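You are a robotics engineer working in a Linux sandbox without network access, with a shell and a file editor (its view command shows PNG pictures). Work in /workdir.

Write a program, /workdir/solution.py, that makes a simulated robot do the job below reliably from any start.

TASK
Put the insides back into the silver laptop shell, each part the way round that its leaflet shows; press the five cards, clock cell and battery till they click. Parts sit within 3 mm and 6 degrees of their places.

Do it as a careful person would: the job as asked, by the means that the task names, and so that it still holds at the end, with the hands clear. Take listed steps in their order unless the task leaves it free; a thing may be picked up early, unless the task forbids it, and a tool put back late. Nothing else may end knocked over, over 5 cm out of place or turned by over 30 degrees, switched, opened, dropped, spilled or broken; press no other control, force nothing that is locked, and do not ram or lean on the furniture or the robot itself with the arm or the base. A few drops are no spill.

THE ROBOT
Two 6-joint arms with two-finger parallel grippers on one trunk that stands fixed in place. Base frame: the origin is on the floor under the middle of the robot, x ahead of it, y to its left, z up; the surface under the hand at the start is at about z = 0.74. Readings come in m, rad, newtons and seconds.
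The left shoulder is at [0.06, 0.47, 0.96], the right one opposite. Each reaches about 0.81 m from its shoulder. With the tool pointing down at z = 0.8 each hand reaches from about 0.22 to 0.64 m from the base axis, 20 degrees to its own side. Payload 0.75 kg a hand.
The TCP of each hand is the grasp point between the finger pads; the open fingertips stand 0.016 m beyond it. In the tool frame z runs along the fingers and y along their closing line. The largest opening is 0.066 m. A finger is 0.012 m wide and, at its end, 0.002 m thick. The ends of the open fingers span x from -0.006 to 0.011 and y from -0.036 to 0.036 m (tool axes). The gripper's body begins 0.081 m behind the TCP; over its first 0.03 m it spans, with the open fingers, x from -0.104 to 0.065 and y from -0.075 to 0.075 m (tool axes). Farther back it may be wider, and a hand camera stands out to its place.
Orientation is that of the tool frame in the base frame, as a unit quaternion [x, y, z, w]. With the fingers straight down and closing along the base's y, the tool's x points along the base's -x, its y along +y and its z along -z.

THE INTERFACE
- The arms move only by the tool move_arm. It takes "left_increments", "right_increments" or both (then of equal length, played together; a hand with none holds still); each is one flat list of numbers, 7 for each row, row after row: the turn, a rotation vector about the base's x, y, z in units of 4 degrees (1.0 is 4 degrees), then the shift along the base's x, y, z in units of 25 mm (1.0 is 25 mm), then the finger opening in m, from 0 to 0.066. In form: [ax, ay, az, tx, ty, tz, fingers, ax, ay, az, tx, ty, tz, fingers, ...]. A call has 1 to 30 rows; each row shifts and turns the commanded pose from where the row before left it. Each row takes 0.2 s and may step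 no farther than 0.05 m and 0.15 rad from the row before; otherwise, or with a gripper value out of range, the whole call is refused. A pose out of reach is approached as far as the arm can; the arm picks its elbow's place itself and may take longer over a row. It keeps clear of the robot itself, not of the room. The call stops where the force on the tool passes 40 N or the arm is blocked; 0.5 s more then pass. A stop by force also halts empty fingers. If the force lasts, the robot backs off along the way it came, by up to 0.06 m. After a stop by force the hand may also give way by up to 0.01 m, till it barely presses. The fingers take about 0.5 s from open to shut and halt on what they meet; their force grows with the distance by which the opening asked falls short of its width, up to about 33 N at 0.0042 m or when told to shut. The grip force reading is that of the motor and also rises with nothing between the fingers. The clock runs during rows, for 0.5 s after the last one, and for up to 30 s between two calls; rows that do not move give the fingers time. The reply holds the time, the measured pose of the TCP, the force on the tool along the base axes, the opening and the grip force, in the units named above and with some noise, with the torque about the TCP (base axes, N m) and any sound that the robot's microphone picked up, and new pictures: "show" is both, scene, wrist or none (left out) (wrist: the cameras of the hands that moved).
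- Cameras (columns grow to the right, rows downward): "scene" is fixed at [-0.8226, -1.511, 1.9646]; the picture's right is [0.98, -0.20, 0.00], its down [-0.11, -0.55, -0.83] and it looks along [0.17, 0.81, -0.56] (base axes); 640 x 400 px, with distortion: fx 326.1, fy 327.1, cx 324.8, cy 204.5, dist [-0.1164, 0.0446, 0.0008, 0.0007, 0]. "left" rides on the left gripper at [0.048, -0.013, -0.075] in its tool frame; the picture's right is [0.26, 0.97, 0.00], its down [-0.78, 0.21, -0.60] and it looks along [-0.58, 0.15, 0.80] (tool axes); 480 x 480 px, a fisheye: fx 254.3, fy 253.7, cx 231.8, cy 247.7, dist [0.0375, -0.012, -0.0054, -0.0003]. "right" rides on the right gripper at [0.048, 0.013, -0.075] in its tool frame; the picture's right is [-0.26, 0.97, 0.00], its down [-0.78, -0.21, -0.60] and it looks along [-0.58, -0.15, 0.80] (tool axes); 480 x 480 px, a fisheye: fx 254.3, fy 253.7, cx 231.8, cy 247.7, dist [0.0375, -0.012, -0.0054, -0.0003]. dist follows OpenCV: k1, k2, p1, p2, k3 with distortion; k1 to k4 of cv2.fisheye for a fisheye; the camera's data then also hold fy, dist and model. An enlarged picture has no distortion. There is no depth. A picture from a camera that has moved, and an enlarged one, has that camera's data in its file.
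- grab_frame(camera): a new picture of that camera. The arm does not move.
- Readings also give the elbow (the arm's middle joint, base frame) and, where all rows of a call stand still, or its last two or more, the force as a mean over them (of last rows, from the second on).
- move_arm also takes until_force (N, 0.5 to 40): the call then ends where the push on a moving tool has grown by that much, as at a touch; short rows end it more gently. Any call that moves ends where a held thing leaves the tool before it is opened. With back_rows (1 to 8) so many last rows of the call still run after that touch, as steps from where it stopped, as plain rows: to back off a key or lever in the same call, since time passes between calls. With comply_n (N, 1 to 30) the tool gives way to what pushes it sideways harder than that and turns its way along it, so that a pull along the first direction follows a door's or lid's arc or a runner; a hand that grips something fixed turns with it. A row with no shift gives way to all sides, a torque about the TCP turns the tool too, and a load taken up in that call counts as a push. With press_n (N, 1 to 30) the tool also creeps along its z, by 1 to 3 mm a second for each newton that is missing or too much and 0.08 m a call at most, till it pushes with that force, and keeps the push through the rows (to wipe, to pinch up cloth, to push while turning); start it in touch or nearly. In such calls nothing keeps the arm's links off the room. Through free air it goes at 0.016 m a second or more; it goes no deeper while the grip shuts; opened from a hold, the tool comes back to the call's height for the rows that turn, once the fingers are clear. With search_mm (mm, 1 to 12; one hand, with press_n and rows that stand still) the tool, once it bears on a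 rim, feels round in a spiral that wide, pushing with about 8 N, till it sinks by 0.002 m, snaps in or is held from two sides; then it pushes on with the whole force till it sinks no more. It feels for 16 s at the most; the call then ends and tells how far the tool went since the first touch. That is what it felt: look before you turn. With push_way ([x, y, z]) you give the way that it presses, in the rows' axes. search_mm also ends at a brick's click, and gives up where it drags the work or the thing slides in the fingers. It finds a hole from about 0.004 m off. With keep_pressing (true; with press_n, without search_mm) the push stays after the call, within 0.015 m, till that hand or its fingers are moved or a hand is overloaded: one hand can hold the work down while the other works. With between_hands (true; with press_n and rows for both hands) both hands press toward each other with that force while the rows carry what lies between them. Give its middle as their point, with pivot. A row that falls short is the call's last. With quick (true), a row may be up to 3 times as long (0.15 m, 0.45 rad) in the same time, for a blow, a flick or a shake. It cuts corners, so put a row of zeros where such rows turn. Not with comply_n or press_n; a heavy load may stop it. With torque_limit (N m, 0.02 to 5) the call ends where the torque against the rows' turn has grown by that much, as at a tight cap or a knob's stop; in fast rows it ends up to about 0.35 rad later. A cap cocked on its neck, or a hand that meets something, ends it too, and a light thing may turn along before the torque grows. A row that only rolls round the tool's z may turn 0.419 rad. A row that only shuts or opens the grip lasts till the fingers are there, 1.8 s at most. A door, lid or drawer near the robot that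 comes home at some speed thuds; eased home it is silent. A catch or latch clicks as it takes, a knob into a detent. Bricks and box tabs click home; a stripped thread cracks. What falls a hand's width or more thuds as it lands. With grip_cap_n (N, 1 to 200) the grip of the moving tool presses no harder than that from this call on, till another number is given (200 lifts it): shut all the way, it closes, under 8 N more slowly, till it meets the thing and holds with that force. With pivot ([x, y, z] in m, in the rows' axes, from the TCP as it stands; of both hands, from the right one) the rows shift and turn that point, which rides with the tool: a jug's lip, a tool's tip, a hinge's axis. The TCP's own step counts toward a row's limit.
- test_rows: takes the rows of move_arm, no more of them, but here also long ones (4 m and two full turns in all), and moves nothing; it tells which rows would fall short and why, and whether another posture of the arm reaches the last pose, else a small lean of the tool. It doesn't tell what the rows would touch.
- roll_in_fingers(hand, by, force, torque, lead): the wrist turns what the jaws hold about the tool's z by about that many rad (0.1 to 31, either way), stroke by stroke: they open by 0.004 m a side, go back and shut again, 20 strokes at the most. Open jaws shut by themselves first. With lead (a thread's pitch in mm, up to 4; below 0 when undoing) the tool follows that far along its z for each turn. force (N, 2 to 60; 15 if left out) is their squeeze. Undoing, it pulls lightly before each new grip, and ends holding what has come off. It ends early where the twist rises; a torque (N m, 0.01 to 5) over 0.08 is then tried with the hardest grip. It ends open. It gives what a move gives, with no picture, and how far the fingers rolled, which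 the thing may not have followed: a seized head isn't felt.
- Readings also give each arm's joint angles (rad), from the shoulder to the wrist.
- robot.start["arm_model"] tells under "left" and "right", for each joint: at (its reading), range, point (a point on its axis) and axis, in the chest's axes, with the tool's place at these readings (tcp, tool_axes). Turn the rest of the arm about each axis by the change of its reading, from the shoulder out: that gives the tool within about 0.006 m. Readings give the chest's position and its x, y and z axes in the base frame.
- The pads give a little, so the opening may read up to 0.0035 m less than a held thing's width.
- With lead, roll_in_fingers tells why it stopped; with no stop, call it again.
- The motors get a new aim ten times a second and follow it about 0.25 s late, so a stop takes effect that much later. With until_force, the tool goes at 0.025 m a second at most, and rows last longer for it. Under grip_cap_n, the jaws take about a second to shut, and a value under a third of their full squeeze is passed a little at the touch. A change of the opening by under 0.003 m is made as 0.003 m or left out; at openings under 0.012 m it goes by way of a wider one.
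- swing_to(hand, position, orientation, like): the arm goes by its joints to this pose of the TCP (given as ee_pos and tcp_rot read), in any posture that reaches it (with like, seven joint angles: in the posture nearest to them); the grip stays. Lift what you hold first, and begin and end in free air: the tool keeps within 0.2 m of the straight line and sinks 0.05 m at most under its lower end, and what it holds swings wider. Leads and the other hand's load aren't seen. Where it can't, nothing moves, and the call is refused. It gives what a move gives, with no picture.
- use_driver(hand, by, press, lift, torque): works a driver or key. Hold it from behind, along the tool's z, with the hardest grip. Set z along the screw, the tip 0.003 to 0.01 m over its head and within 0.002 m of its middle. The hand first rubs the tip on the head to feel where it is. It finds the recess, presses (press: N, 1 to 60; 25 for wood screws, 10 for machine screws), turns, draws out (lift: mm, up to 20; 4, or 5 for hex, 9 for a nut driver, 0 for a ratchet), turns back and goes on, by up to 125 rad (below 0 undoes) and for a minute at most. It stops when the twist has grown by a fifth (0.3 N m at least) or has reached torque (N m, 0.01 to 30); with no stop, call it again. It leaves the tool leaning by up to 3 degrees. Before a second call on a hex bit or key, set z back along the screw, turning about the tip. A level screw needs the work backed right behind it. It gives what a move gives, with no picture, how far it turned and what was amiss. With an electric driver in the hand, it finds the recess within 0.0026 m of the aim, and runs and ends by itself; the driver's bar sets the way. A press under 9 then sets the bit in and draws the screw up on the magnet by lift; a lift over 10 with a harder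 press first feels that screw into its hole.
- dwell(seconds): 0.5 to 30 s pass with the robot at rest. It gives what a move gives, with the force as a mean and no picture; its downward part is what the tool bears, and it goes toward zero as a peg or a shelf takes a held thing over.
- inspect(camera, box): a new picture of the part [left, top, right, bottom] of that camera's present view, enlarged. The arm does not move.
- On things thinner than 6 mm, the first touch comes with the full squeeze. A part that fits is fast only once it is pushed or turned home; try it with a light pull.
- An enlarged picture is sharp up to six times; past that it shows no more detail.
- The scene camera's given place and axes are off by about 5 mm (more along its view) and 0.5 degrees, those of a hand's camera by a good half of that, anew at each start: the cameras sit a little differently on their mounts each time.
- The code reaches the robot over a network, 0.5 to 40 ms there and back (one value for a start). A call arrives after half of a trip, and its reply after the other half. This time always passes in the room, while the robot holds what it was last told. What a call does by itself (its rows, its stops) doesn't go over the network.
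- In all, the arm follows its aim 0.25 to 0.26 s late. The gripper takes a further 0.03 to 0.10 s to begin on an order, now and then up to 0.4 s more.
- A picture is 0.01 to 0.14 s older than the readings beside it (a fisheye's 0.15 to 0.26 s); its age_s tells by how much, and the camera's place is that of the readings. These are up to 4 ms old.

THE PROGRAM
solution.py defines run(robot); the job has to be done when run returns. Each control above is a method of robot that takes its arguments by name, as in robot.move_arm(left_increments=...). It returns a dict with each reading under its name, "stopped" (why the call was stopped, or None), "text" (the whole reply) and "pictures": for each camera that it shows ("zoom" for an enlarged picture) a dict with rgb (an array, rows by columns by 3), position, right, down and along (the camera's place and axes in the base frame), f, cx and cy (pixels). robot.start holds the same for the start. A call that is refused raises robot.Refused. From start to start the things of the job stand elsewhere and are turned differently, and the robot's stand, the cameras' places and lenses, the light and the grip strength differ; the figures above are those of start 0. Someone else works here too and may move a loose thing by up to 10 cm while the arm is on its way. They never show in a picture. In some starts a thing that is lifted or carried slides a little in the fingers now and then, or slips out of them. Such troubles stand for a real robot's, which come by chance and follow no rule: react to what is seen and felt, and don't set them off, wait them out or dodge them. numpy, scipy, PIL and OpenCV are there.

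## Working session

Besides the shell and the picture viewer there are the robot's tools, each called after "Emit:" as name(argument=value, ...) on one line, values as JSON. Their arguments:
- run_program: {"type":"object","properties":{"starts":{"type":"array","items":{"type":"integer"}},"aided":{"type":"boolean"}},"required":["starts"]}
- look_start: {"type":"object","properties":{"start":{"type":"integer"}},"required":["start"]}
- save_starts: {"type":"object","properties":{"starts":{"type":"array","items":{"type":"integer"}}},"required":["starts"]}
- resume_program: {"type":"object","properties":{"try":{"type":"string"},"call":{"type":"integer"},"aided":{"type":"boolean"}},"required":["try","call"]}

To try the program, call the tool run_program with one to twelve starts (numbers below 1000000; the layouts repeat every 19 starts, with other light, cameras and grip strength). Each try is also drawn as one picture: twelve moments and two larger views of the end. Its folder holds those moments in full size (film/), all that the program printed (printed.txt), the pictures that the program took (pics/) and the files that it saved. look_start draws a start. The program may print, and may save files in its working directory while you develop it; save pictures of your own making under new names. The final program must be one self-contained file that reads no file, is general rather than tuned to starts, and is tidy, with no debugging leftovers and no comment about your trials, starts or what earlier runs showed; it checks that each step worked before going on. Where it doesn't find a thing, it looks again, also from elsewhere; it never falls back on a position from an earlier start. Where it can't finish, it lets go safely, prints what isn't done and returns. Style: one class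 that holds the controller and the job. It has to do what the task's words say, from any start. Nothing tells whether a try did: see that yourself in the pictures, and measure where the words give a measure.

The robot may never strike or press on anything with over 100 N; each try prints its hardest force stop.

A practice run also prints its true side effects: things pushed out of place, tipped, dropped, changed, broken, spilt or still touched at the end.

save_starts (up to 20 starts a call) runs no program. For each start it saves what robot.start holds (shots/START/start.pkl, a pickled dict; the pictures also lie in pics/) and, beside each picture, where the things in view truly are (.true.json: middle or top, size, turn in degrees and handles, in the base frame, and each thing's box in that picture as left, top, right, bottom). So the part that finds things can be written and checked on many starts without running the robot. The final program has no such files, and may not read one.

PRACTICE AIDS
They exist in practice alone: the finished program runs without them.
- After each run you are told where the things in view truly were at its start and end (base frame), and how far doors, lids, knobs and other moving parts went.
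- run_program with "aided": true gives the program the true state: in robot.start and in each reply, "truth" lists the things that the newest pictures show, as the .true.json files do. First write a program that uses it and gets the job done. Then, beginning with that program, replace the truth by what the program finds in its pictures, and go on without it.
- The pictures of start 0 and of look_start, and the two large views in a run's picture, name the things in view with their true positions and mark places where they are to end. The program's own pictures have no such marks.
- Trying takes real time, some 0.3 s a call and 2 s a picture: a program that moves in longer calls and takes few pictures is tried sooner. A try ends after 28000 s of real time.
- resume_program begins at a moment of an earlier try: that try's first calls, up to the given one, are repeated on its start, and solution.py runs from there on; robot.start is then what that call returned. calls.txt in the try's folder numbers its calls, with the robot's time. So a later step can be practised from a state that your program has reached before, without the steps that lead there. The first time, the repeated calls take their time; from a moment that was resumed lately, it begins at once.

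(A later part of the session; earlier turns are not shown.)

```bash
cd /workdir && cat src/c_vision.py
```

```text
# Seeing. A view is an undistorted picture with its camera's pose; its fourth channel tells what is not hidden.

def project(view, points):
    local = apply(inverse(view.camera), points)
    return local[..., :2] / np.maximum(local[..., 2:], 1e-4) * view.focal + view.centre


def sample(image, pixels):
    pixels = np.clip(pixels, -9, 9999).astype(np.float32)
    return cv2.remap(image, pixels[..., 0], pixels[..., 1], cv2.INTER_LINEAR)


def tones(rgb):
    return np.log(np.asarray(rgb, np.float32) + 14)


def daylight(image, before):
    """How far the tones of the mat lie from its own colour; `before` where too little of it shows."""
    red, green, blue = np.moveaxis(image[::3, ::3, :3], 2, 0)
    mat = (blue - red > .25) & (green - red > .12) & (green > 4.3)
    return np.median(image[::3, ::3, :3][mat], 0) - tones(COLOURS['mat']) if mat.mean() > .15 else before


def make_view(picture, camera, light):
    image = np.dstack([tones(picture['rgb']), np.ones(picture['rgb'].shape[:2], np.float32)])
    return SimpleNamespace(image=image, camera=camera, focal=picture['f'], centre=np.array([picture['cx'], picture['cy']]),
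                           light=daylight(image, light))


def hide(view, bodies):
    """The view with convex bodies, given by their corners, marked as hiding what lies behind them."""
    mask = np.ones(view.image.shape[:2], np.uint8)
    for body in bodies:
        depth = apply(inverse(view.camera), body)[:, 2:] - .015
        ahead = depth[:, 0] > 0
        if ahead.any():
            cuts = body[ahead, None] + (body[~ahead] - body[ahead, None]) * depth[ahead, None] / (depth[ahead, None] - depth[~ahead])
            outline = project(view, np.vstack([body[ahead], cuts.reshape(-1, 3)]))
            cv2.fillConvexPoly(mask, cv2.convexHull(np.int32(np.clip(outline, -3e4, 3e4))), 0)
    image = view.image.copy()
    image[..., 3] *= mask
    return SimpleNamespace(**{**vars(view), 'image': image})


def cast(eye, points):
    """Where the rays from the eye through the points meet the plane z = 0."""
    return eye[:2] + (points[..., :2] - eye[:2]) * eye[2] / np.maximum(eye[2] - points[..., 2:], 1e-3)


def paint(solids, eye, origin, size, step):
    """The face seen at each cell of the plane z = 0: 2 i + 1 on top of solid i, 2 i + 2 on its side, else 0."""
    faces = np.zeros(np.ceil(size[::-1] / step).astype(int) + 1, np.int16)
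    levels = sorted({z for solid in solids for z in (solid.low, solid.high)})

    def fill(points, face):
        outline = np.rint((cast(eye, points) - origin) / step * 8).astype(np.int32)
        cv2.fillConvexPoly(faces, cv2.convexHull(outline), face, shift=3)

    for below, above in zip(levels[:1] + levels, levels):
        for index, solid in enumerate(solids):
            if solid.low <= below < above <= solid.high:
                fill(np.vstack([level(solid, below), level(solid, above)]), 2 * index + 2)
        for index, solid in enumerate(solids):
            if solid.high == above:
                fill(level(solid, above), 2 * index + 1)
    return faces


def edges(solids):
    """Start, end and solid of all level edges, and whether each is an upper one."""
    rings = [(index, level(solid, z), z == solid.high) for index, solid in enumerate(solids) for z in dict.fromkeys((solid.high, solid.low))]
    return (np.vstack([ring for _, ring, _ in rings]), np.vstack([np.roll(ring, -1, 0) for _, ring, _ in rings]),
            np.concatenate([[index] * len(ring) for index, ring, _ in rings]),
            np.concatenate([[upper] * len(ring) for _, ring, upper in rings]))


PROFILE = 4


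def match_edges(solids, place, view, step, reach):
    """For points on the visible edges: how well the picture agrees at each shift across the edge, in steps."""
    start, end, owner, upper = edges(solids)
    length = norm(end - start)
    ends = np.cumsum(length)
    at = np.arange(step, ends[-1], np.clip(ends[-1] / 1200, 2 * step, 7 * step))
    edge = np.searchsorted(ends, at)
    share = 1 - (ends[edge] - at) / length[edge]
    points = start[edge] + (end - start)[edge] * share[:, None]
    normals = np.cross(unit(end - start), UP)[edge]
    eye = apply(inverse(place), view.camera[:3, 3])
    keep = sample(view.image[..., 3], project(view, apply(place, points))[None])[0] > .99
    keep &= (upper[edge] | (((eye - points) * normals).sum(1) > 0)) & (norm(eye - points) < 2.5 * (eye[2] - points[:, 2]))
    if keep.sum() < 8:
        return None
    edge, share, points, normals = edge[keep], share[keep], points[keep], normals[keep]
    spots = cast(eye, points)
    origin = spots.min(0) - (PROFILE + 3) * step
    faces = paint(solids, eye, origin, np.ptp(spots, axis=0) + (2 * PROFILE + 6) * step, step / 3)
    fine = np.arange(-3 * PROFILE - 3, 3 * PROFILE + 4)
    cells = np.rint((spots - origin)[:, None] * 3 / step + fine[:, None] * normals[:, None, :2]).astype(int)
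    faces = faces[cells[..., 1], cells[..., 0]]
    keep = (faces[:, 3 * PROFILE + 1] - 1) // 2 == owner[edge]
    if keep.sum() < 8:
        return None
    edge, share, points, normals, spots, faces = (values[keep] for values in (edge, share, points, normals, spots, faces))

    pixel = np.median(norm(eye - points)) / view.focal
    image = cv2.GaussianBlur(view.image, (0, 0), max(.5, .7 * step / pixel))
    shifts = np.arange(-reach - PROFILE, reach + PROFILE + 1)
    line = np.c_[spots, np.zeros(len(spots))][:, None] + shifts[:, None] * normals[:, None] * step
    real = np.mean([sample(image, project(view, apply(place, line + np.cross(normals, UP)[:, None] * step * side)))
                    for side in (-1, 0, 1)], 0)
    palette = tones([(0, 0, 0)] + [np.multiply(COLOURS[solid.colour], shade) for solid in solids for shade in (1, .45)])
    drawn = palette[faces]
    tops = faces[:, 3:-3:3] % 2 == 1
    light = np.median((real[:, reach:-reach, :3] - drawn[:, 3:-3:3])[tops], 0) if tops.any() else np.zeros(3)
    tint = light - view.light - np.mean(light - view.light)
    drawn += light - tint * max(0, 1 - .12 / (norm(tint) + 1e-6))
    mirrors = np.array([False] + [solid.colour == 'metal' for solid in solids for _ in SIDES])[faces]
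    sheen = palette[faces] + (np.median(real[:, :reach + 2, :3].mean(2), 1)[:, None] - palette[faces].mean(2))[..., None]
    drawn = np.where(mirrors[..., None], sheen, drawn)
    drawn = np.where(((faces == 0) | mirrors & (faces % 2 == 0))[..., None], real[:, -3:, :3].mean(1)[:, None], drawn)
    drawn = gaussian_filter1d(drawn, 2.6, axis=1)[:, 3:-3:3]

    taper = np.hanning(2 * PROFILE + 2)[1:-1]
    expected = np.diff(drawn, axis=1)
    found = sliding_window_view(np.diff(real[..., :3], axis=1), 2 * PROFILE, axis=1)
    contrast = np.einsum('ntc,ntc,t->n', expected, expected, taper)[:, None]
    energy = np.einsum('nkct,nkct,t->nk', found, found, taper)
    scores = np.einsum('ntc,nkct,t->nk', expected, found, taper) / np.sqrt((contrast + 1e-6) * (energy + .03 * contrast + 4e-4))
    clear = sliding_window_view(real[..., 3], 2 * PROFILE + 1, axis=1)[..., 1:-1].min(2) > .95
    keep = clear[:, reach] & (contrast[:, 0] > np.where(mirrors.any(1), .003, .012))
    depth = eye[2] - points[:, 2:]
    pull = (normals + UP * ((points - eye) * normals).sum(1)[:, None] / depth) * eye[2] / depth / step
    return SimpleNamespace(scores=(scores * clear)[keep], rows=np.c_[pull, np.cross(points, pull)][keep], owner=owner[edge][keep],
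                           edge=edge[keep], share=share[keep], points=points[keep]) if keep.sum() >= 8 else None


def pick_peaks(scores, expected, spread):
    """The best shift near the expected one in each row of scores, and its score."""
    reach, rows = scores.shape[1] // 2, np.arange(len(scores))
    before, middle, after = scores[:, :-2], scores[:, 1:-1], scores[:, 2:]
    shifts = np.arange(1 - reach, reach) + np.clip((after - before) / np.maximum(4 * middle - 2 * before - 2 * after, 1e-6), -.5, .5)
    peaks = np.where((middle >= before) & (middle > after), np.maximum(middle, 0), 0)
    best = np.argmax(peaks ** 3 / (1 + ((shifts - expected[:, None]) / spread) ** 2), 1)
    return shifts[rows, best], peaks[rows, best]


def best_slide(scores, rows, doubt):
    """The shift and turn in the plane, out of a lattice of them, that brings the most edges into agreement."""
    reach = scores.shape[1] // 2
    span = np.minimum(reach / np.maximum(np.percentile(np.abs(rows), 90, axis=0), 1e-9), 2.5 * doubt)
    lattice = np.mgrid[-1:1:13j, -1:1:13j, 0:1, 0:1, 0:1, -1:1:9j].reshape(6, -1).T * span
    shifts = np.clip(np.rint(lattice @ rows.T).astype(int), -reach - 1, reach + 1)
    gains = np.pad(np.maximum(scores, 0) ** 3, ((0, 0), (1, 1)))
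    return lattice[np.argmax(gains[np.arange(len(rows)), shifts + reach + 1].sum(1) - np.square(lattice / doubt).sum(1) / 2)]


def fit(solids, guess, views, doubt, error=4 * MM):
    """Fits a shape's pose to its edges in the views. `doubt` is the guess's spread along and about its own axes."""
    finest = max(.2 * MM, min(1.25 * apply(inverse(guess), view.camera[:3, 3])[2] / view.focal for view in views))
    coarsest = max(error / 8, finest)
    steps = np.geomspace(coarsest, finest, int(np.log(coarsest / finest) / np.log(2.2) + 1.9))
    place, prior = guess, np.diag(1 / np.square(doubt))
    for stage, step in enumerate([coarsest, *steps[1:], finest]):
        matches = [match for view in views for match in [match_edges(solids, place, view, step, 6 if stage else 10)] if match]
        if not matches:
            return SimpleNamespace(pose=guess, quality=0, count=0, information=np.zeros((6, 6)))
        scores, rows, owner = (np.concatenate([getattr(match, key) for match in matches]) for key in ('scores', 'rows', 'owner'))
        back = difference(inverse(place) @ guess, np.eye(4))
        change = np.zeros(6) if stage else best_slide(scores, rows, np.array(doubt))
        for spread in (3, 3, 2, 2, 1.5, 1, .8, .8):
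            shifts, peaks = pick_peaks(scores, rows @ change, spread)
            weights = np.clip(2 * peaks - .7, 0, 1) / (1 + ((shifts - rows @ change) / spread) ** 2) ** 2 / (2 + len(rows) / 100)
            information = rows.T * weights @ rows
            change = np.linalg.solve(information + prior, rows.T * weights @ shifts + prior @ back)
        place = place @ nudged(np.eye(4), change)
    agrees = (peaks > .55) & (np.abs(shifts - rows @ change) < 1.8)
    weights = 1 / np.sqrt(np.bincount(owner)[owner] + 4)
    return SimpleNamespace(pose=place, quality=agrees @ weights / weights.sum(), count=agrees.sum(), information=information)


def refit(solids, guess, views, doubt, error=4 * MM):
    """A fit that, as long as it comes out poor, is begun anew from beside the guess."""
    best = fit(solids, guess, views, doubt, error)
    score = 1.45 * best.quality * best.count
    for x, y in ((1, 0), (-1, 0), (0, 1), (0, -1)):
        if best.quality < .75:
            again = fit(solids, guess @ flat(.7 * error * x, .7 * error * y, 0), views, doubt, error / 2)
            if again.quality * again.count > score:
                best, score = again, again.quality * again.count
    return best


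def doubts(kind, shift, height, tilt, yaw):
    """The spread of a guess. The round cell shows no turn, and a plate on edge shows little of its height and tilt."""
    if 'upright' in kind:
        shift, height, tilt = shift + .002, height / 5, tilt / 5
    return [shift, shift, height, tilt, tilt, .001 if 'cell' in kind else yaw]


def rectified(view, place, xs, ys):
    """The view on a grid in a plane."""
    scale = view.focal / norm(view.camera[:3, 3] - place[:3, 3])
    image = cv2.GaussianBlur(view.image, (0, 0), max(.3, .45 * (xs[1] - xs[0]) * scale))
    return sample(image, project(view, apply(place, np.dstack([*np.meshgrid(xs, ys), np.zeros((len(ys), len(xs)))]))))


def marking(view, solid, place):
    """How sharply the tones on top of a solid change."""
    xs, ys = (np.arange(-.8 * half, .8 * half, .25 * MM) for half in solid.outline.max(0))
    image = rectified(view, place @ flat(0, 0, solid.high), xs, ys)
    seen = (cv2.erode(image[..., 3], np.ones((9, 9))) > .99) & (np.hypot(*np.meshgrid(xs / xs[0], ys / ys[0])) < 1)
    return np.percentile(np.abs(image[..., 1] - cv2.GaussianBlur(image[..., 1], (0, 0), 3))[seen], 98) if seen.any() else 0


def face_up(view, found):
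    return found.quality > .55 and marking(view, SHAPES[found.kind][0], found.pose) > (.04 if found.kind == 'cell' else .12)


def handedness(view, place):
    """How much more a hinge looks like the right one than like the left one, in standard deviations."""
    view = hide(view, [apply(place, corners([solid])) for solid in SHAPES['hinge'][1:]])
    image = rectified(view, place @ flat(0, 0, .002), MM * np.arange(-15, 16), MM * np.arange(-17, 18))
    seen = cv2.erode(np.float32(image[..., 3] > .99), np.ones((3, 3)))
    fine, coarse = (cv2.GaussianBlur(image[..., 1] * seen, (0, 0), size) / (cv2.GaussianBlur(seen, (0, 0), size) + 1e-6)
                    for size in (.7, 2.5))
    pattern = np.vstack([-MOTTLING[::-1, ::-1], np.zeros((7, 15)), MOTTLING]) * seen[1::2, 1::2]
    return (np.tanh((fine - coarse) / .015)[1::2, 1::2] * pattern).sum() / (np.linalg.norm(pattern) + 1e-6)


SHINY = ('silver', 'steel', 'metal', 'chrome', 'brass', 'black', 'soot')
HUES = np.float32([[1 / 3, 1, 0], [1 / 3, -1, -1], [1 / 3, 0, 1]])


def survey(view, centre, half, step):
    """The hues on a level square round a point, the light taken from the mat."""
    image = rectified(view, pose(centre), *[np.arange(-half, half, step)] * 2)
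    hues = np.moveaxis((image[..., :3] - view.light) @ HUES, 2, 0).astype(np.float16, order='C')
    return SimpleNamespace(hues=hues, seen=image[..., 3] > .99, known=np.zeros_like(hues[0]), origin=centre - (half, half, 0), step=step)


def likeness(plan, name):
    """How much each cell of a survey is like a colour or, without a name, like the background."""
    known = np.float32(plan.known)
    if not name:
        return np.max([likeness(plan, 'mat'), likeness(plan, 'pink'), known], 0)
    hue = tones(COLOURS[name]) @ HUES
    spread = np.float32([.3 if name in SHINY else .22, *(.06 + .12 * norm(hue[1:])) * np.array([1, 1.3])])
    like = plan.seen / (1 + np.square((plan.hues - hue[:, None, None]) / spread[:, None, None]).sum(0) / 5) ** 2
    return np.where(known > 0, like * np.clip(.25 + 3 * (like - known), .25, 1), like)


def discount(plan, eye, things):
    """Makes what a survey shows of known things count as background."""
    solids = join(moved(thing.solids, flat(0, 0, -plan.origin[2]) @ thing.pose) for thing in things)
    cells = len(plan.seen)
    faces = paint(solids, eye - UP * plan.origin[2], plan.origin[:2], np.full(2, cells * plan.step), plan.step)[:cells, :cells]
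    colours = np.array([-1] + [list(COLOURS).index(solid.colour) for solid in solids for _ in SIDES])[faces]
    for index, name in enumerate(COLOURS):
        if index in colours:
            like = likeness(SimpleNamespace(hues=plan.hues, seen=plan.seen, known=0), name)
            plan.known = np.maximum(plan.known, np.float16(like * cv2.dilate(np.uint8(colours == index), np.ones((5, 5)))))


@cache
def stencils(kind, step):
    """For each turn of a shape and each of its colours: plus where the colour should be, minus round about."""
    solids = SHAPES[kind]
    radius = norm(corners(solids)[:, :2]).max()
    cells = 2 * int(radius / step + 4.5) + 1
    middle = (4 * cells - 1) / 2
    faces = paint(solids, UP * 99, np.full(2, -middle * step / 4), np.full(2, cells * step), step / 4)[:4 * cells, :4 * cells]
    names = np.array([''] + [solid.colour for solid in solids for _ in SIDES])[faces]
    around = cv2.dilate(np.uint8(faces > 0), np.ones((25, 25))) > 0
    areas = {name: around & (names == name) for name in sorted(set(names.flat)) if (names == name).sum() > 16 * 14}
    shares = np.sqrt([area.sum() for area in areas.values()])
    weights = np.dstack([area / area.sum() - .7 * (around & ~area) / (around & ~area).sum() for area in areas.values()])
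    weights = 16 * weights.astype(np.float32)
    yaws = np.linspace(0, 360, 4 * int(radius / step * .7 + 1), endpoint=False)
    turned = (cv2.warpAffine(weights, cv2.getRotationMatrix2D((middle, middle), -yaw, 1), weights.shape[:2]) for yaw in yaws)
    turned = [cv2.split(cv2.resize(stencil, (cells, cells), interpolation=cv2.INTER_AREA)) for stencil in turned]
    return list(areas), shares / shares.sum(), np.radians(yaws), turned


def summits(scores, count, radius):
    """The highest scores that lie apart from each other, with their columns and rows."""
    for _ in range(count):
        row, column = np.unravel_index(scores.argmax(), scores.shape)
        yield scores[row, column], column, row
        cv2.circle(scores, (int(column), int(row)), int(radius), -1, -1)


def search(kind, plan, count=2):
    """The places in a survey that look most like a kind of thing, as (score, x, y, yaw)."""
    radius = norm(corners(SHAPES[kind])[:, :2]).max()
    shrink = max(1, int(np.sqrt(radius * .7 * MM) / 2.2 / plan.step + .5))
    step = plan.step * shrink
    names, shares, yaws, turned = stencils(kind, round(step, 5))
    size = len(plan.seen) // shrink
    layers = [likeness(plan, name)[:size * shrink, :size * shrink] for name in names]
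    layers = [np.pad(cv2.resize(layer, (size, size), interpolation=cv2.INTER_AREA), len(turned[0][0]) // 2) for layer in layers]
    scores = np.float32([sum(share * np.log(.08 + np.maximum(cv2.matchTemplate(layer, stencil, cv2.TM_CCORR), 0))
                             for layer, stencil, share in zip(layers, stencil_set, shares)) for stencil_set in turned])
    return [(score, *plan.origin[:2] + np.array([column, row]) * step + (step - plan.step) / 2, yaws[scores[:, row, column].argmax()])
            for score, column, row in summits(np.exp(scores.max(0)), count, .7 * radius / step)]


def circles(view, centre, half, count=2):
    """The same for the cell, which mirrors the room and is known by its round outline alone."""
    step = .7 * MM
    line = np.arange(-half, half, step)
    image = rectified(view, pose(centre), line, line)
    dx, dy = (np.int16(100 * cv2.Sobel(image[..., :3].mean(2), -1, *order)) for order in ((1, 0), (0, 1)))
    lines = (cv2.Canny(dx, dy, 10, 20, L2gradient=True) > 0) & (cv2.erode(image[..., 3], np.ones((5, 5))) > .99)
    y, x = np.mgrid[-18:19, -18:19] * step
    ring = np.clip(2 - np.abs(np.hypot(x, y) - .01) / (.65 * MM), 0, 1) / 100
    scores = sum(cv2.filter2D(np.float32(lines * wave(2 * np.arctan2(dy, dx))), -1, ring * wave(2 * np.arctan2(y, x)))
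                 for wave in (np.cos, np.sin))
    return [(score, centre[0] + line[column], centre[1] + line[row], 0.) for score, column, row in summits(scores, count, 12)]
```

```bash
cd /workdir && cat src/m_motion.py src/n_look.py
```

```text
WIDEST = .066
TABLE = .74
TIP = pose((.003, 0, .0165))
LENS = {'left': np.array([.045, -.013, -.0915]), 'right': np.array([.045, .013, -.0915])}
LANDMARKS = MM * np.array([(-115, 80, 8), (110, 85, 8), (-115, -25, 8), (135, -90, 8), (55, -80, 8), (45, 45, 8), (-80, -95, 8)])
POSTURES = (0, 5), (0, -20), (0, 42), (70, 18), (140, -8), (-70, 30), (-140, -8), (0, 30), (35, 42)
ERROR_SPREAD = np.r_[np.tile([.02, .01, .01, .04, .04, .04, .003, .003, .003, .006, .006, .006], 2), .1, .1, .001, .0002, .0002, .2]
SWEEP = (.29, .13), (.48, .11), (.67, .11), (.67, .32), (.48, .32), (.29, .32), (.29, .53), (.48, .53), (.67, .53)
# Points of the gripper that have to keep before the face of the robot's stand, or above its top and the arms' bases on it.
BULK = MM * np.array([*product((-105, 55), (-20, 20), (-110, -134, -158)), *product((-24, 21), (-65, 65), (-35, -78, -121))])
STAND, STAND_TOP, BASE_TOP = .181, .845, .891
TUCKED = .3, 1.85, 0, 1
PARKED = {hand: pose((.3, SHOULDER[hand][1], .93), tool_axes(0)) for hand in HANDS}


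class LaptopAssembler:
    """Puts the parts back into the laptop. A step that does not work out raises a RuntimeError and is tried anew."""

    def __init__(self, robot):
        self.robot = robot
        self.reading = robot.start
        self.troubles = RuntimeError, ValueError, cv2.error, robot.Refused
        self.offsets = {hand: np.zeros(6) for hand in HANDS}
        self.mount = {hand: np.eye(4) for hand in HANDS}
        self.optics = {hand: (picture['f'], (picture['cx'], picture['cy']), self.lens(hand, picture))
                       for hand in HANDS for picture in [robot.start['pictures'][hand]]}
        self.table = TABLE
        self.shell = SimpleNamespace(kind='shell', solids=SHAPES['shell'], pose=None)
        self.parts = []
        for kind, base, x, y, z, yaw in STEPS:
            base = next(thing for thing in (self.shell, *self.parts) if thing.kind == base)
            self.parts.append(SimpleNamespace(kind=kind, solids=SHAPES[kind], pose=None, base=base, placed=False, clicked=False,
                                              trouble='its turn did not come', lying=None, shunned=[], misses=0,
                                              home=flat(x * MM, y * MM, z * MM, yaw * DEG)))
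        self.clutter = []
        self.mat = None
        self.bare = []
        self.barred = []
        self.tried_berths = []
        self.dropped = set()
        self.clicks = 0
        self.held = {hand: None for hand in HANDS}
        self.light = {hand: 0 for hand in HANDS}
        self.blur = {hand: 5 * MM for hand in HANDS}
        self.opening = {hand: WIDEST for hand in HANDS}
        self.aim = {hand: self.joints(hand) + slack(hand, self.joints(hand))[0] for hand in HANDS}

    # Moving. All poses are those of the point between the fingertips.

    def joints(self, hand):
        rough = np.array(self.reading[hand + '_joint angles'])[[0, 1, 3, 4, 5, 6]] * MIRROR[hand]
        tool = pose(self.reading[hand + '_ee_pos'], Rotation.from_quat(self.reading[hand + '_tcp_rot']).as_matrix())
        fine = backward(hand, tool, rough)
        return fine if np.abs(fine - rough).max() < .03 else rough

    def tip(self, hand):
        return forward(hand, self.joints(hand) + self.offsets[hand])[0] @ TIP

    def solve(self, hand, tip, near=None):
        return backward(hand, tip @ inverse(TIP), near) - self.offsets[hand]

    def line(self, hand, goals, pace, start=None, near=None):
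        """Joint angles along straight lines through the goals, one set for each row."""
        start, path = (self.tip(hand), [self.joints(hand)]) if start is None else (start, [near])
        for goal in goals:
            step = difference(goal, start)
            count = int(max(norm(step[:3]) / pace, norm(step[3:]) / min(.11, 10 * pace))) + 1
            for share in np.arange(1, count + 1) / count:
                path.append(self.solve(hand, nudged(start, step * share), path[-1]))
                if np.isnan(path[-1]).any():
                    raise RuntimeError('out of reach')
            start = goal
        return path[1:]

    def play(self, hand, path, push=None, opening=None, wait=0, free=True, **options):
        """Follows joint angles, aiming ahead by the joints' sag and friction and by the force to push with."""
        if opening is not None:
            self.opening[hand] = float(np.clip(opening, 0, WIDEST))
        start = before = self.joints(hand)
        sense, aims = np.zeros(6), []
        for q, force in zip(path, np.broadcast_to(np.zeros(3) if push is None else push, (len(path), 3))):
            sense = np.clip(sense + (q - before) / .0007, -1, 1)
            sag, band = slack(hand, q)
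            aims.append(q + sag + band * sense + force @ forward(hand, q)[1][:3] / STIFFNESS)
            before = q
        stopped = self.send(hand, aims + [aims[-1] if aims else self.aim[hand]] * wait, options)
        q = self.joints(hand)
        sag, band = slack(hand, q)
        if free and not stopped:
            slid = (q - start) * sense > .0015
            lead = self.aim[hand] - q - sag
            self.aim[hand] = self.aim[hand] + .7 * (np.where(slid, band * sense, np.clip(lead, -band, band)) - lead)
        return stopped

    def send(self, hand, aims, options):
        rows, before = [], forward(hand, self.aim[hand])[0]
        for aim in aims:
            after = forward(hand, aim)[0]
            step = difference(after, before)
            count = int(max(norm(step[:3]) / .048, norm(step[3:]) / .145)) + 1
            rows += [[*step[3:] / count / (4 * DEG), *step[:3] / count / .025, self.opening[hand]]] * count
            before = after
        for first in range(0, len(rows), 30):
            increments = [float(value) for row in rows[first:first + 30] for value in row]
            self.reading = self.robot.move_arm(**{hand + '_increments': increments}, **options)
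            self.clicks += any(sound in self.reading['text'] for sound in ('snap', 'click'))
            if self.reading['stopped']:
                self.aim[hand] = self.joints(hand)
                if self.held[hand] and 'left the tool' in self.reading['stopped']:
                    self.lose(hand)
                return self.reading['stopped']
        self.aim[hand] = aims[-1]

    def move(self, hand, *goals, pace=.02, **options):
        return self.play(hand, self.line(hand, goals, pace), **options)

    def steering(self, hand, goal):
        """What the held part, or else the fingertips, lack to a goal in x, y, z and turn, and the joint steps for each of these.
        The shoulder does the upright part, and the wrist, which has the least friction, the rest."""
        place = self.tip(hand) @ self.held[hand].place if self.held[hand] else self.tip(hand)
        tool, jacobian = forward(hand, self.joints(hand) + self.offsets[hand])
        jacobian[:3] += np.cross(jacobian[3:].T, (place - tool)[:3, 3]).T
        steps, rows = np.eye(6)[:, [1, 3, 4, 5]], [0, 1, 2, 5]
        return difference(goal, place)[rows], steps @ np.linalg.inv((jacobian @ steps)[rows])

    def bearing(self, hand):
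        """The upward force that the shoulder feels, its own friction included."""
        force = np.array(self.reading.get(hand + '_mean force', self.reading[hand + '_ft_force']))
        lever = apply(self.tip(hand), (0, 0, -HAND)) - SHOULDER[hand]
        return force[2] - lever[2] * (force[:2] @ lever[:2]) / (lever[:2] @ lever[:2])

    def hover(self, hand, tip):
        """Comes down slowly to a pose; gives the bearing beyond which the hand can be taken to touch something."""
        self.move(hand, tip, pace=.004, wait=2)
        heavy = self.held[hand] and HANDLING[self.held[hand].part.kind].squeeze > 50
        return np.clip(self.bearing(hand), 0 if heavy else 2.2, 4) + 2.5

    def lower(self, hand, goal, stop, rim, touch):
        """Lets the hand down to a height over a goal, or till it touches, and gives the height reached.
        It is lined up with the goal by the time that it passes the height of a rim."""
        patience = 5
        for _ in range(40):
            miss, steps = self.steering(hand, goal)
            height = -miss[2]
            if height < stop + .4 * MM or self.bearing(hand) > touch:
                break
            sink = min(height - stop, max(1.1 * MM, (height - (rim if height > rim - 1.5 * MM else max(stop, 0))) / 2))
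            sink = min(sink, 3 * MM) if self.held[hand] else sink
            if height < rim - 1.5 * MM and self.held[hand]:
                miss *= 0
            elif patience and rim < height < rim + 2.5 * MM and norm(miss[:2]) + .02 * abs(miss[3]) > .45 * MM:
                sink, patience = 0, patience - 1
            self.send(hand, [self.aim[hand] + steps @ (miss * (.7, .7, 0, .7) - (0, 0, sink, 0))] * 3, {})
            if "robot's body" in self.reading['text']:
                self.barred.append(self.tip(hand))
                raise RuntimeError('the arm would meet the robot')
        return height

    def hop(self, hand, goal, rise):
        """Lifts the hand a little and leaves it ready to come down toward a goal."""
        miss, steps = self.steering(hand, goal)
        aim = self.aim[hand] + steps @ (miss * (1, 1, 0, 1) + (0, 0, rise, 0))
        over = aim + steps[:, 2] * 1.5 * MM - 2 * slack(hand, self.joints(hand))[1] * (0, 1, 0, 0, 0, 0)
        self.send(hand, [over, over, (over + aim) / 2, aim, aim, aim], {})

    def headroom(self, hand, tips):
        """How far the gripper keeps from the robot's own stand, as a share of a safe distance."""
        x, y, z = np.moveaxis(apply(tips, BULK), -1, 0)
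        top = np.where(np.abs(y - SHOULDER[hand][1]) < .06, BASE_TOP, STAND_TOP)
        return np.minimum(np.maximum((x - STAND) / .02, (z - top) / .04).min(-1), 1)

    def allowed(self, hand, tips, margin=.02):
        """Whether the arm reaches poses with its gripper clear of the table and of the robot's own stand."""
        free = self.headroom(hand, tips) > 0
        for tip in self.barred:
            free &= (norm((tips - tip)[..., :3, 3]) > .04) | (norm(norm((tips - tip)[..., :3, :3])) > .3)
        lowest = (tips[..., 2, :3] @ BODY.T).min(-1) + tips[..., 2, 3]
        return free & (lowest > self.table + .022) & (leeway(self.solve(hand, tips)) > margin)

    def ceiling(self, points, reach):
        """A height that is safely above all that lies within reach of some points."""
        tops = [apply(thing.pose, corners(thing.solids))[:, 2].max() for thing in self.things(*self.clutter)
                if norm(points[..., :2] - thing.pose[:2, 3]).min() < reach]
        top = max(tops, default=self.table)
        return top + np.clip(.6 * (top - self.table), .018, .035)

    def bulk(self, hand, tips):
        """Points of a hand and of its load at some poses."""
        hold = self.held[hand]
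        load = [apply(hold.place, corners(hold.part.solids))] if hold else []
        return apply(tips, np.vstack([gripper(self.opening[hand]), *load]))

    def brushes(self, hand, tips):
        """Whether a hand or its load would come near the leaflet at some poses."""
        return clearance(self.bulk(hand, tips), [thing for thing in self.clutter if thing.kind == 'leaflet']) < .012

    def raised(self, hand, tip, height):
        """A pose with the hand and its load above a height, drawn in as far as the arm's reach needs."""
        rise = max(0, height - self.bulk(hand, tip)[:, 2].min())
        inward = unit((SHOULDER[hand] - tip[:3, 3]) * (1, 1, 0))
        for back in np.arange(0, .15, .005):
            goal = shifted(tip, UP * rise + inward * back)
            if leeway(self.solve(hand, goal)) > -.01:
                return goal
        return tip

    def arc(self, hand, start, goal, first, height):
        """Joint angles along a straight line above a height, with the wrist turning the way that its joints allow."""
        last = self.solve(hand, goal)
        if np.isnan(last).any():
            raise RuntimeError('out of reach')
        count = int(max(norm(goal[:3, 3] - start[:3, 3]) / .035, np.abs(last - first).max() / .12)) + 1
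        path = []
        for share in np.arange(1, count + 1) / count:
            q = first + share * (last - first)
            axes = forward(hand, q + self.offsets[hand])[0][:3, :3]
            straight = self.solve(hand, self.raised(hand, pose(start[:3, 3] + share * (goal - start)[:3, 3], axes), height), q)
            path.append(straight if leeway(straight) > -.01 else q)
        return path

    def crossing(self, hand, start, goal, first, height):
        """An arc or, where the leaflet stands in its way, three of them by way of poses with the arm drawn in."""
        path = self.arc(hand, start, goal, first, height)
        if self.brushes(hand, np.array([forward(hand, q + self.offsets[hand])[0] @ TIP for q in path])).any():
            stops = [self.raised(hand, forward(hand, np.r_[q[0], TUCKED, q[5]])[0] @ TIP, height) for q in (first, path[-1])]
            path = [first]
            for before, after in pairwise([start, *stops, goal]):
                path += self.arc(hand, before, after, path[-1], height)
        return path

    def travel(self, hand, goal, **options):
        """Takes a hand to a pose, above everything on the table and with the other hand out of the way."""
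        other = HANDS[hand == 'left']
        if norm(self.tip(other)[:2, 3] - goal[:2, 3]) < .36 and norm(self.tip(other)[:3, 3] - PARKED[other][:3, 3]) > .05:
            self.travel(other, PARKED[other])
        start = self.tip(hand)
        step = difference(goal, start)
        if norm(step[:2]) < .012 and norm(step[3:]) < .15:
            return self.move(hand, goal, **options)
        hold = self.held[hand]
        reach = .12 + (norm(corners(hold.part.solids)).max() if hold else .08)
        height = max(self.table + (.042 if hold else .075), self.ceiling(np.linspace(start[:2, 3], goal[:2, 3], 20), reach))
        first, last = (self.raised(hand, tip, height) for tip in (start, goal))
        path = self.line(hand, [first, first], .015) if first[2, 3] > start[2, 3] else []
        path += self.crossing(hand, first, last, path[-1] if path else self.joints(hand), height)
        path += self.line(hand, [last, goal], .015, last, path[-1]) if last[2, 3] > goal[2, 3] else []
        if self.play(hand, path, **options):
            raise RuntimeError('the %s arm was stopped on its way' % hand)

    # Looking.

    def lens(self, hand, picture):
        """The pose of a picture's camera relative to the fingertips, before calibration."""
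        axes = np.transpose([picture['right'], picture['down'], picture['along']])
        return pose(LENS[hand], forward(hand, self.joints(hand))[0][:3, :3].T @ axes)

    def snapshot(self, hand, point, size):
        """An enlarged view round a point from where the hand is now."""
        (focal, centre, lens), tip = self.optics[hand], self.tip(hand)
        ray = apply(inverse(tip @ self.mount[hand] @ lens), point)
        half = np.clip(focal * np.arctan(size / 2 / norm(ray)), 45, 200)
        middle = centre + unit(ray[:2]) * focal * np.arctan2(norm(ray[:2]), ray[2])
        middle = np.clip(middle, half, 480 - half)
        picture = self.robot.inspect(camera=hand, box=[int(edge) for edge in (*(middle - half), *(middle + half))])['pictures']['zoom']
        joints, given = self.joints(hand), self.lens(hand, picture)
        view = make_view(picture, tip @ self.mount[hand] @ given, self.light[hand])
        vars(view).update(hand=hand, joints=joints, given=given, point=point, size=size)
        self.light[hand] = view.light
        return hide(view, fingers(tip, self.reading[hand + '_finger_gap'], self.blur[hand]))

    def look(self, point, size, hands=HANDS, distance=.12, wish=None, tilt=.15):
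        """Moves a hand's camera over a point and takes a view. `wish` is a heading, from straight out, and a lean."""
        options, floor = [], max(self.table + .058, self.ceiling(point, .16) - .015)
        for hand in hands:
            outward = np.arctan2(*(point - SHOULDER[hand])[1::-1])
            wished = tool_axes(outward + wish[0] * DEG, wish[1] * DEG) if wish else None
            for heading in outward + np.radians([0, 35, -35, 70, -70, 105, -105, 140, -140]):
                for lean in np.radians([-20, -8, 5, 18, 30, 42]):
                    axes = tool_axes(heading, lean)
                    ray = axes @ (-np.sin(tilt), 0, np.cos(tilt))
                    tip = point - axes @ LENS[hand] - ray * max(distance, size * .9)
                    tip = pose(tip + ray / ray[2] * max(0, floor - tip[2]), axes)
                    if self.allowed(hand, tip, .05) and not self.brushes(hand, tip[None])[0]:
                        travel = norm(self.solve(hand, tip) - self.joints(hand))
                        options.append((norm(turn_vector(axes @ wished.T)) if wish else np.arccos(-ray[2]) + .1 * travel, hand, tip))
        if not options:
            raise RuntimeError('no place to look from')
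        _, hand, tip = min(options, key=lambda option: option[0])
        self.travel(hand, tip, wait=3, opening=WIDEST)
        return self.snapshot(hand, point, size)

    def find_shell(self, hand):
        """A first view of the whole shell, and the shell's pose in it."""
        for x, y in ((.39, .04), (.45, -.1), (.45, .18), (.3, 0)):
            point = np.array([x, y, self.table + .006])
            view = self.look(point, .42, [hand], tilt=.1)
            fits = [fit(SHAPES['shell'], flat(x, y, self.table, yaw + half), [view], [.02] * 3 + [.06] * 3, .025)
                    for _, x, y, yaw in search('shell', survey(view, point, .33, .003), 3) for half in (0, np.pi)]
            best = max(fits, key=lambda found: found.quality * found.count)
            if best.quality > .65 and best.count > 120:
                return view, best
        raise RuntimeError('the shell was not found')

    def calibrate(self):
        """Finds the shell, the joints' offsets and the cameras' mounts from views of the shell in many postures."""
        sightings, errors = [], np.zeros(30)
        for hand in HANDS:
            sightings.append(self.find_shell(hand))
            origin = self.shell.pose if hand != HANDS[0] else flat(*sightings[0][1].pose[:2, 3], TABLE, yaw_of(sightings[0][1].pose))
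            errors = self.adjust(sightings, errors * (np.arange(30) < 24), origin)
            marks = apply(self.shell.pose, LANDMARKS)
            marks = marks[np.argsort(norm(marks - SHOULDER[hand]))]
            for mark, wish in zip(marks[[1, 0, 2, 3, 0, 1, 0, 4, 2]], POSTURES):
                view = self.look(mark, .16, [hand], wish=wish)
                found = fit(SHAPES['shell'], self.shell.pose, [view], [.005] * 3 + [.02] * 3, 3 * MM + 2.5 * self.blur[hand])
                if found.quality > .65 and found.count > 80:
                    sightings.append((view, found))
                    errors = self.adjust(sightings, errors, origin)
                    self.blur[hand] = max(.5 * MM, .65 * self.blur[hand])
            if self.blur[hand] > .6 * MM:
                raise RuntimeError('the %s arm could not be calibrated' % hand)

    def adjust(self, sightings, errors, origin):
        """Solves for both arms' joint offsets and camera mounts and for the shell's shift from `origin`."""
        measured = []
        for view, found in sightings:
            camera = inverse(found.pose) @ view.camera
            focus = pose(camera[:3, 3] - camera[:3, 2] * camera[2, 3] / camera[2, 2])
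            lever = np.eye(6)
            lever[:3, 3:] = np.cross(focus[:3, 3], np.eye(3))
            spread = lever @ np.linalg.inv(found.information + np.eye(6)) @ lever.T + np.diag([.3 * MM] * 3 + [.0015] * 3) ** 2
            measured.append((view, inverse(camera) @ focus, inverse(focus), np.linalg.inv(np.linalg.cholesky(spread))))

        def unpack(values, hand):
            first, place = 12 * HANDS.index(hand), pose(LENS[hand])
            return values[first:first + 6], nudged(place, values[first + 6:first + 12]) @ inverse(place)

        def misses(values):
            arms, shell = {hand: unpack(values, hand) for hand in HANDS}, inverse(nudged(origin, values[24:]))
            return np.concatenate([values / ERROR_SPREAD] + [
                weight @ difference(back @ shell @ forward(view.hand, view.joints + arms[view.hand][0])[0] @ TIP
                                    @ arms[view.hand][1] @ view.given @ focus, np.eye(4))
                for view, focus, back, weight in measured])

        errors = least_squares(misses, errors, loss='soft_l1', f_scale=2, x_scale=.001, ftol=1e-4).x
        for hand in HANDS:
            self.offsets[hand], self.mount[hand] = unpack(errors, hand)
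        self.shell.pose = nudged(origin, errors[24:])
        self.table = self.shell.pose[2, 3]
        return errors
```

```bash
cd /workdir && cat src/o_find.py src/p_plan.py src/z_job.py
```

```text
    # Finding the parts.

    def things(self, *without):
        """Everything that is known to lie on the table."""
        without = [*without, *(hold.part for hold in self.held.values() if hold)]
        return [thing for thing in (self.shell, *self.parts, *self.clutter)
                if thing.pose is not None and all(thing is not other for other in without)]

    def assembly(self, base, without=None):
        """A thing and all the parts that it holds."""
        return [base] + join(self.assembly(part, without) for part in self.parts
                             if part.base is base and part.placed and part is not without)

    def masked(self, views, part, *others):
        """The views without what stands higher than a part, and without the brackets that could be taken for its edges."""
        top = self.middle(part)[2] + MM
        bodies = [apply(thing.pose, corners([solid])) for thing in self.things(part, *others, *self.clutter)
                  for solid in thing.solids[thing.kind in ('shell', 'board'):]
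                  if thing.pose[2, 3] + solid.high > top or thing is self.shell and solid.colour == part.solids[0].colour]
        return [hide(view, bodies) for view in views]

    def recognise(self, kind, guess, views, error, method=fit):
        """The best fit of a kind of part near a guess, whichever way round it lies."""
        uneven = clearance(apply(guess, corners(SHAPES[kind]))[None] - UP * .03, [self.shell, *self.clutter])[0] < .003
        doubt, fits = doubts(kind, error, .004, .1 if kind == 'pipe' or uneven and FALLEN.get(kind, kind) in self.dropped else .03, .1), []
        for name in [name for name in FALLEN if FALLEN[name] == FALLEN.get(kind)] or [kind]:
            length, width, _ = np.ptp(corners(SHAPES[name]), axis=0)
            alike = name in EQUAL_TURNS or name in FALLEN or 'upright' in name
            for yaw in range(0, 180 if alike else 360, 90 if abs(length - width) < .0045 and 'cell' not in name else 180):
                fits.append(method(SHAPES[name], guess @ flat(0, 0, 0, yaw * DEG), views, doubt, error))
                fits[-1].kind = name
        return max(fits, key=lambda found: found.quality + .02 * (found is fits[0]))

    def spot(self, part, views):
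        """Seeks a part in wide views, passing over the places where other parts are known to be.
        The cell is too small there for its pose to be fitted."""
        tiny, error = 'cell' in part.kind, .003 if part.kind in FALLEN else .005
        candidates = [(*candidate, view) for view in views
                      for candidate in (circles(view, view.point, view.size / 2) if tiny else search(part.kind, view.plan))]
        alike = ['blower'] if tiny else PINCHES if part.kind in FALLEN else THIN if part.kind in THIN else [part.kind]
        others = [other for other in self.things(part) if other.kind in alike]
        tried, best, beyond = [other.pose[:2, 3] for other in others], None, .06 if part.pose is None else .14
        for score, x, y, yaw, view in sorted(candidates, key=lambda candidate: -candidate[0]):
            if score < .27 or best and score < best.score or len(tried) > len(others) + 5:
                break
            if any(norm(spot - (x, y)) < .02 for spot in tried) or cv2.pointPolygonTest(self.mat, (x, y), True) < -beyond:
                continue
            tried.append(np.array([x, y]))
            point, eye = np.array([x, y, view.point[2]]), view.camera[:3, 3]
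            near = sorted((other for other in views if np.abs(project(other, point) - 240).max() < 220),
                          key=lambda other: unit(point - other.camera[:3, 3])[2])[:3]
            under = self.surface(point, part)
            padded = part.kind in THIN and under > self.surface(point, part, *self.clutter)
            for z in (self.table + PEDESTAL, under) if padded else (under,):
                guess = flat(*(eye + (point - eye) * (eye[2] - z - part.solids[0].high) / (eye[2] - point[2]))[:2], z, yaw)
                found = SimpleNamespace(pose=guess, quality=1) if tiny else self.recognise(part.kind, guess, near, error)
                found.score = score * min(1, found.quality / .75)
                if found.quality > .45 and (not best or (found.score, found.quality) > (best.score, best.quality)):
                    best = found
        if best and best.score > (.7 if tiny else .27 if best.quality > .8 else .36):
            part.pose = best.pose
            return True
        return False

    def surface(self, point, *without):
        """The height of whatever lies under a point."""
        heights = self.table + np.arange(0, .03, .001)
        free = clearance(np.array([[(*point[:2], z)] for z in heights]), self.things(*without)) > 0
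        return heights[np.argmax(free)]

    def overview(self, x, y, size=.38):
        view = self.look(np.array([x, y, self.table + .008]), size, [HANDS[int(y < 0)]], tilt=0)
        view.plan = survey(view, view.point, size / 2, .001)
        discount(view.plan, view.camera[:3, 3], self.assembly(self.shell) + self.bare)
        return view

    def sweep(self):
        """Looks over the whole table and finds the parts that are not in their places."""
        views = [self.overview(x, y * side) for side in SIDES for x, y in SWEEP]
        self.chart(views)
        loose = [(part, part.pose) for part in self.parts if not part.placed and not part.lying]
        for part, _ in loose:
            part.pose = None
        for part, before in sorted(loose, key=lambda pair: -self.span(pair[0])):
            if not self.spot(part, views):
                part.pose = before
        return views

    def chart(self, views):
        """Finds the mat, the pink pads and the leaflet."""
        step, origin = .004, np.array([.1, -.8])
        shares, total = np.zeros((2, 400, 400)), np.full((400, 400), 1e-9)
        for view in views:
            plan = survey(view, np.array([.9, 0, self.table]), .8, step)
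            ground = np.dstack([*np.meshgrid(*(origin[:, None] + np.arange(400) * step)), np.full((400, 400), self.table)])
            weight = plan.seen * unit(ground - view.camera[:3, 3])[..., 2] ** 16
            shares += weight * [likeness(plan, 'mat'), likeness(plan, 'pink')]
            total += weight

        def patches(mask, size):
            mask = cv2.morphologyEx(np.uint8(mask), cv2.MORPH_OPEN, np.ones((size, size)))
            outlines = cv2.findContours(mask, cv2.RETR_EXTERNAL, cv2.CHAIN_APPROX_SIMPLE)[0]
            return [origin + outline[:, 0] * step for outline in outlines if cv2.contourArea(outline) > 200]

        def thing(kind, outline, slabs):
            outline = cv2.convexHull(np.float32(outline))[:, 0] / MM
            solids = join(prism(outline + (back, 0), 0, high, 'white') for back, high in slabs)
            return SimpleNamespace(kind=kind, solids=solids, pose=flat(0, 0, self.table))

        mat, pink = shares / total > .35
        self.mat = cv2.convexHull(np.float32(np.vstack(patches(mat, 7))))
        self.bare = [SimpleNamespace(solids=box(500, side * 200, 800, 400, 0, 0, 'slate'), pose=flat(0, edge, self.table))
                     for side, edge in zip(SIDES, (self.mat[..., 1].min(), self.mat[..., 1].max()))]
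        inside = cv2.fillConvexPoly(np.zeros((400, 400), np.uint8), np.int32((self.mat - origin) / step), 1) > 0
        pink = cv2.morphologyEx(np.uint8(pink & inside), cv2.MORPH_CLOSE, np.ones((5, 5))) > 0
        high = PEDESTAL / MM if all(part.placed for part in self.parts if part.kind in THIN) else 5.5
        self.clutter = [thing('pad', cv2.boxPoints(cv2.minAreaRect(np.float32(outline))), [(0, high)]) for outline in patches(pink, 3)]
        self.clutter += [thing('leaflet', outline, [(.3 * high - 12, high) for high in range(40, 360, 40)])
                         for outline in patches(inside & ~mat & ~pink & (total > 1e-6), 17) if outline[:, 0].min() > .6]

    # Planning.

    def strain(self, hand, tips, blind=False):
        """How awkward poses are for an arm and for its camera; infinite where it cannot take them."""
        above = flat(0, 0, .03) @ tips
        spare = np.minimum(leeway(self.solve(hand, tips)), leeway(self.solve(hand, above)) + .05)
        slant = np.arccos(tips[..., 2, :3] @ unit(LENS[hand]))
        cost = .08 / np.maximum(spare, .01) + np.square(np.maximum(0, slant / DEG - 40) / 15) + 5 * np.square(1 - self.headroom(hand, tips))
        return np.where((spare > .05) & (blind | (slant < 63 * DEG)) & self.allowed(hand, tips), cost, np.inf)

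    def crowding(self, part, place, options):
        """The cost of each grip on a part at a place, from the room that the fingers have there."""
        room = clearance(apply(place, options.points), self.things(part))
        return np.where(room > .1 * MM, .8 * MM / (np.maximum(room, 0) + .5 * MM), np.inf)

    def strains(self, places, options):
        """The strain by place, hand and grip."""
        return np.stack([self.strain(hand, places[..., None, :, :] @ options.tips, options.rough) for hand in HANDS], -2)

    def efforts(self, part, place, options):
        return self.strains(place, options) + self.crowding(part, place, options)

    def giving(self, part, home, options):
        """The cost by hand and grip of putting a part in its place. A fallen one is to be tipped over instead, which takes
        a grip that leans far back, best at the end that goes up; the jack always goes over toward its own x."""
        if part.kind not in FALLEN:
            return self.efforts(part, part.base.pose @ home, options)
        back = options.tips[:, :3, 0]
        able = (back[:, 2] > .38) & ((back[:, 0] < -.5) | (FALLEN[part.kind] != 'jack'))
        return np.tile(np.where(able, 7 - 12 * back[:, 2] + 40 * (back * options.tips[:, :3, 3]).sum(1), np.inf), (2, 1))

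    def free_places(self, part):
        """Poses where a part could be put down for a while, on the mat or on the shell's floor."""
        spots = [(x, y, 0) for x in np.arange(-.45, .46, .03) for y in np.arange(-.33, .34, .03) if abs(x) > .2 or abs(y) > .14]
        spots += [(x, y, .004) for x in np.arange(-.16, .17, .02) for y in np.arange(-.093, .1, .0155)]
        spots = [spot for spot in spots for x, y, _ in [apply(self.shell.pose, spot)]
                 if .245 < x < .68 and cv2.pointPolygonTest(self.mat, (x, y), True) > .045]
        places = self.shell.pose @ np.array([flat(*spot, yaw * DEG) for spot in spots for yaw in range(0, 360, 30)])
        points = apply(places, footprint(part.solids, max(.008, norm(corners(part.solids)).max() / 5))) - UP * .02
        fittings = SimpleNamespace(solids=self.shell.solids[1:], pose=self.shell.pose)
        free = clearance(points, [fittings, *self.things(part, self.shell)]) > .007
        return places[free & ((np.repeat(np.array(spots)[:, 2], 12) > 0) | (clearance(points, [self.shell]) > .007))]

    def tow_path(self, part, place):
        return np.array([nudged(part.pose, difference(place, part.pose) * share) for share in np.linspace(.1, 1, 7)])

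    def tow_places(self, part):
        """Poses that a part can be dragged to in a straight line, giving a wide berth to the hinges, which topple easily."""
        paths = np.array([self.tow_path(part, nudged(part.pose, (x, y, 0, 0, 0, yaw * DEG))) for x in np.arange(-.14, .03, .02)
                          for y in np.arange(-.24, .25, .03) for yaw in range(-60, 61, 15)])
        points = apply(paths, footprint(part.solids, .02)) - UP * .02
        wide = clearance(points, [other for other in self.loose(part) if other.kind == 'hinge'], .025)
        return paths[(clearance(points, self.things(part)).min(1) > .006) & (wide.min(1) >= wide[:, 0]), -1]

    def route(self, part, options, taking, away=None):
        """The cheapest next leg of a part's way: a hand, a grip, and the place to put it down at (None for its own).
        With `away` it is only to be put aside, far from that point."""
        rough, homes = options.rough[0], [part.home @ flat(0, 0, 0, yaw * DEG) for yaw in EQUAL_TURNS.get(part.kind, [0])]
        thin = FALLEN.get(part.kind, part.kind) in THIN
        aside, towed, detour = rough or away is not None, rough and part.kind in TOWING, 6 if thin else 3
        costs = taking + np.array([self.giving(part, home, options) for home in homes]) + (np.inf if aside else 0)
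        turned, hand, grip = np.unravel_index(costs.argmin(), costs.shape)
        best = SimpleNamespace(cost=costs.min(), hand=HANDS[hand], grip=grip, relay=None, home=homes[turned])
        places = [] if best.cost < detour + 2 else self.tow_places(part) if towed else self.free_places(part)
        if away is not None:
            places = places[(norm(places[:, :3, 3] - away) > .27) & (places[:, 2, 3] < self.table + .002)]
        if len(places):
            later = grips(part.kind)
            giving = np.min([self.giving(part, home, later) for home in homes], 0)
            giving = np.minimum(giving, 8 if aside and np.isfinite(giving).any() else np.inf) + later.costs
            hopes = np.concatenate([(self.strains(some, options) + taking).min((1, 2)) + (self.strains(some, later) + giving).min((1, 2))
                                    for some in np.array_split(places, len(places) // 40 + 1)])
            for count, index in enumerate(np.argsort(hopes)[:300]):
                if hopes[index] + detour >= best.cost or count > 20 and best.relay is not None:
                    break
                place = places[index]
                costs = taking + self.efforts(part, shifted(place, UP * 1.5 * MM * thin), options)
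                for midway in self.tow_path(part, place) if towed else ():
                    costs = costs + self.efforts(part, midway, options) / 100
                cost = costs.min() + (self.efforts(part, place, later) + giving).min() + detour
                if cost < best.cost:
                    hand, grip = np.unravel_index(costs.argmin(), costs.shape)
                    best = SimpleNamespace(cost=cost, hand=HANDS[hand], grip=grip, relay=place)
        best.tip, best.width, best.rough, best.towed = options.tips[best.grip], options.widths[best.grip], rough, towed
        return best

    def plan(self, part, away=None):
        """How to take a part and where to, if at all. One that cannot be pinched well is first brought nearer with a rough grip."""
        for rough in (False, True):
            options = grips(part.kind, rough)
            taking = self.efforts(part, part.pose, options) + options.costs
            taking += sum(2.5 * np.exp(-np.square(options.tips - tip).sum((1, 2)) / .2) for tip in part.shunned)
            keep = np.flatnonzero(np.isfinite(taking).any(0))
            if len(keep):
                options = SimpleNamespace(**{key: values[keep] for key, values in vars(options).items()})
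                leg = self.route(part, options, taking[:, keep], away)
                if np.isfinite(leg.cost):
                    return leg

    # The job.

    def done(self, part):
        return part.placed and (part.clicked or part.kind not in CLICKING)

    def due(self, part):
        """Whether the parts that go under one are in."""
        return all(other.placed for other in self.parts if other.kind in UNDER.get(part.kind, []))

    def let_go(self):
        """Puts down whatever is held, where it was taken from, and lifts the hands."""
        for hand in HANDS:
            with suppress(*self.troubles):
                if self.held[hand]:
                    self.put_down(hand, self.held[hand].part.pose)
            with suppress(*self.troubles):
                if self.held[hand]:
                    self.release(hand)
                elif self.tip(hand)[2, 3] < self.table + .04:
                    self.withdraw(hand)

    def recover(self, part):
        """After a setback: frees the hands and looks how things stand."""
        self.let_go()
        with suppress(*self.troubles):
            home = (part.base.pose @ part.home)[:3, 3]
            self.follow_shell((self.shell.pose[:3, 3] + 2 * home) / 3)
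            if part.pose is not None and not part.lying and norm(part.pose[:2, 3] - home[:2]) < .008:
                self.inspect(part)

    def work_on(self, part):
        """Goes on with one part until it is done or has had too many setbacks."""
        attempts, patience = (32, 8) if part.kind in PLATES or part.lying else (14, 6)
        setbacks = presses = 0
        for _ in range(attempts):
            try:
                if part.placed and presses < 2:
                    presses += 1
                    self.press(part)
                else:
                    part.trouble, presses = 'it would not go into its place', 0
                    self.clear_place(part)
                    self.pair_off(part)
                    self.locate(part)
                    (self.coax if part.kind in PLATES else self.fetch)(part)
            except self.troubles as trouble:
                part.trouble, setbacks = str(trouble), setbacks + 1
                self.recover(part)
            if self.done(part) or setbacks >= patience or part.pose is None:
                return

    def review(self):
        """Looks again at the parts that are neither latched nor covered."""
        for part in self.parts:
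            if part.placed and part.kind not in (*CLICKING, *sum(UNDER.values(), [])):
                part.trouble = 'it has not stayed in its place'
                with suppress(*self.troubles):
                    self.inspect(part)

    def assemble(self, parts, rounds):
        for _ in range(rounds):
            self.sweep()
            for part in parts:
                if not self.done(part) and self.due(part):
                    if part.kind == 'caddy':
                        self.sweep()
                    self.work_on(part)
            self.review()
            if all(map(self.done, parts)):
                return

    def run(self):
        """The tall hinges are easily knocked out, so they wait till all else is in."""
        try:
            self.calibrate()
            self.assemble([part for part in self.parts if part.kind != 'hinge'], 3)
            self.assemble(self.parts, 2)
        except self.troubles as trouble:
            print('The work broke off: %s.' % trouble)
        self.let_go()
        for hand in HANDS:
            with suppress(*self.troubles):
                self.travel(hand, PARKED[hand], opening=WIDEST)
        for part in self.parts:
            if not self.done(part):
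                print('Not done: the %s (%s).' % (part.kind, part.trouble))


def run(robot):
    LaptopAssembler(robot).run()
```

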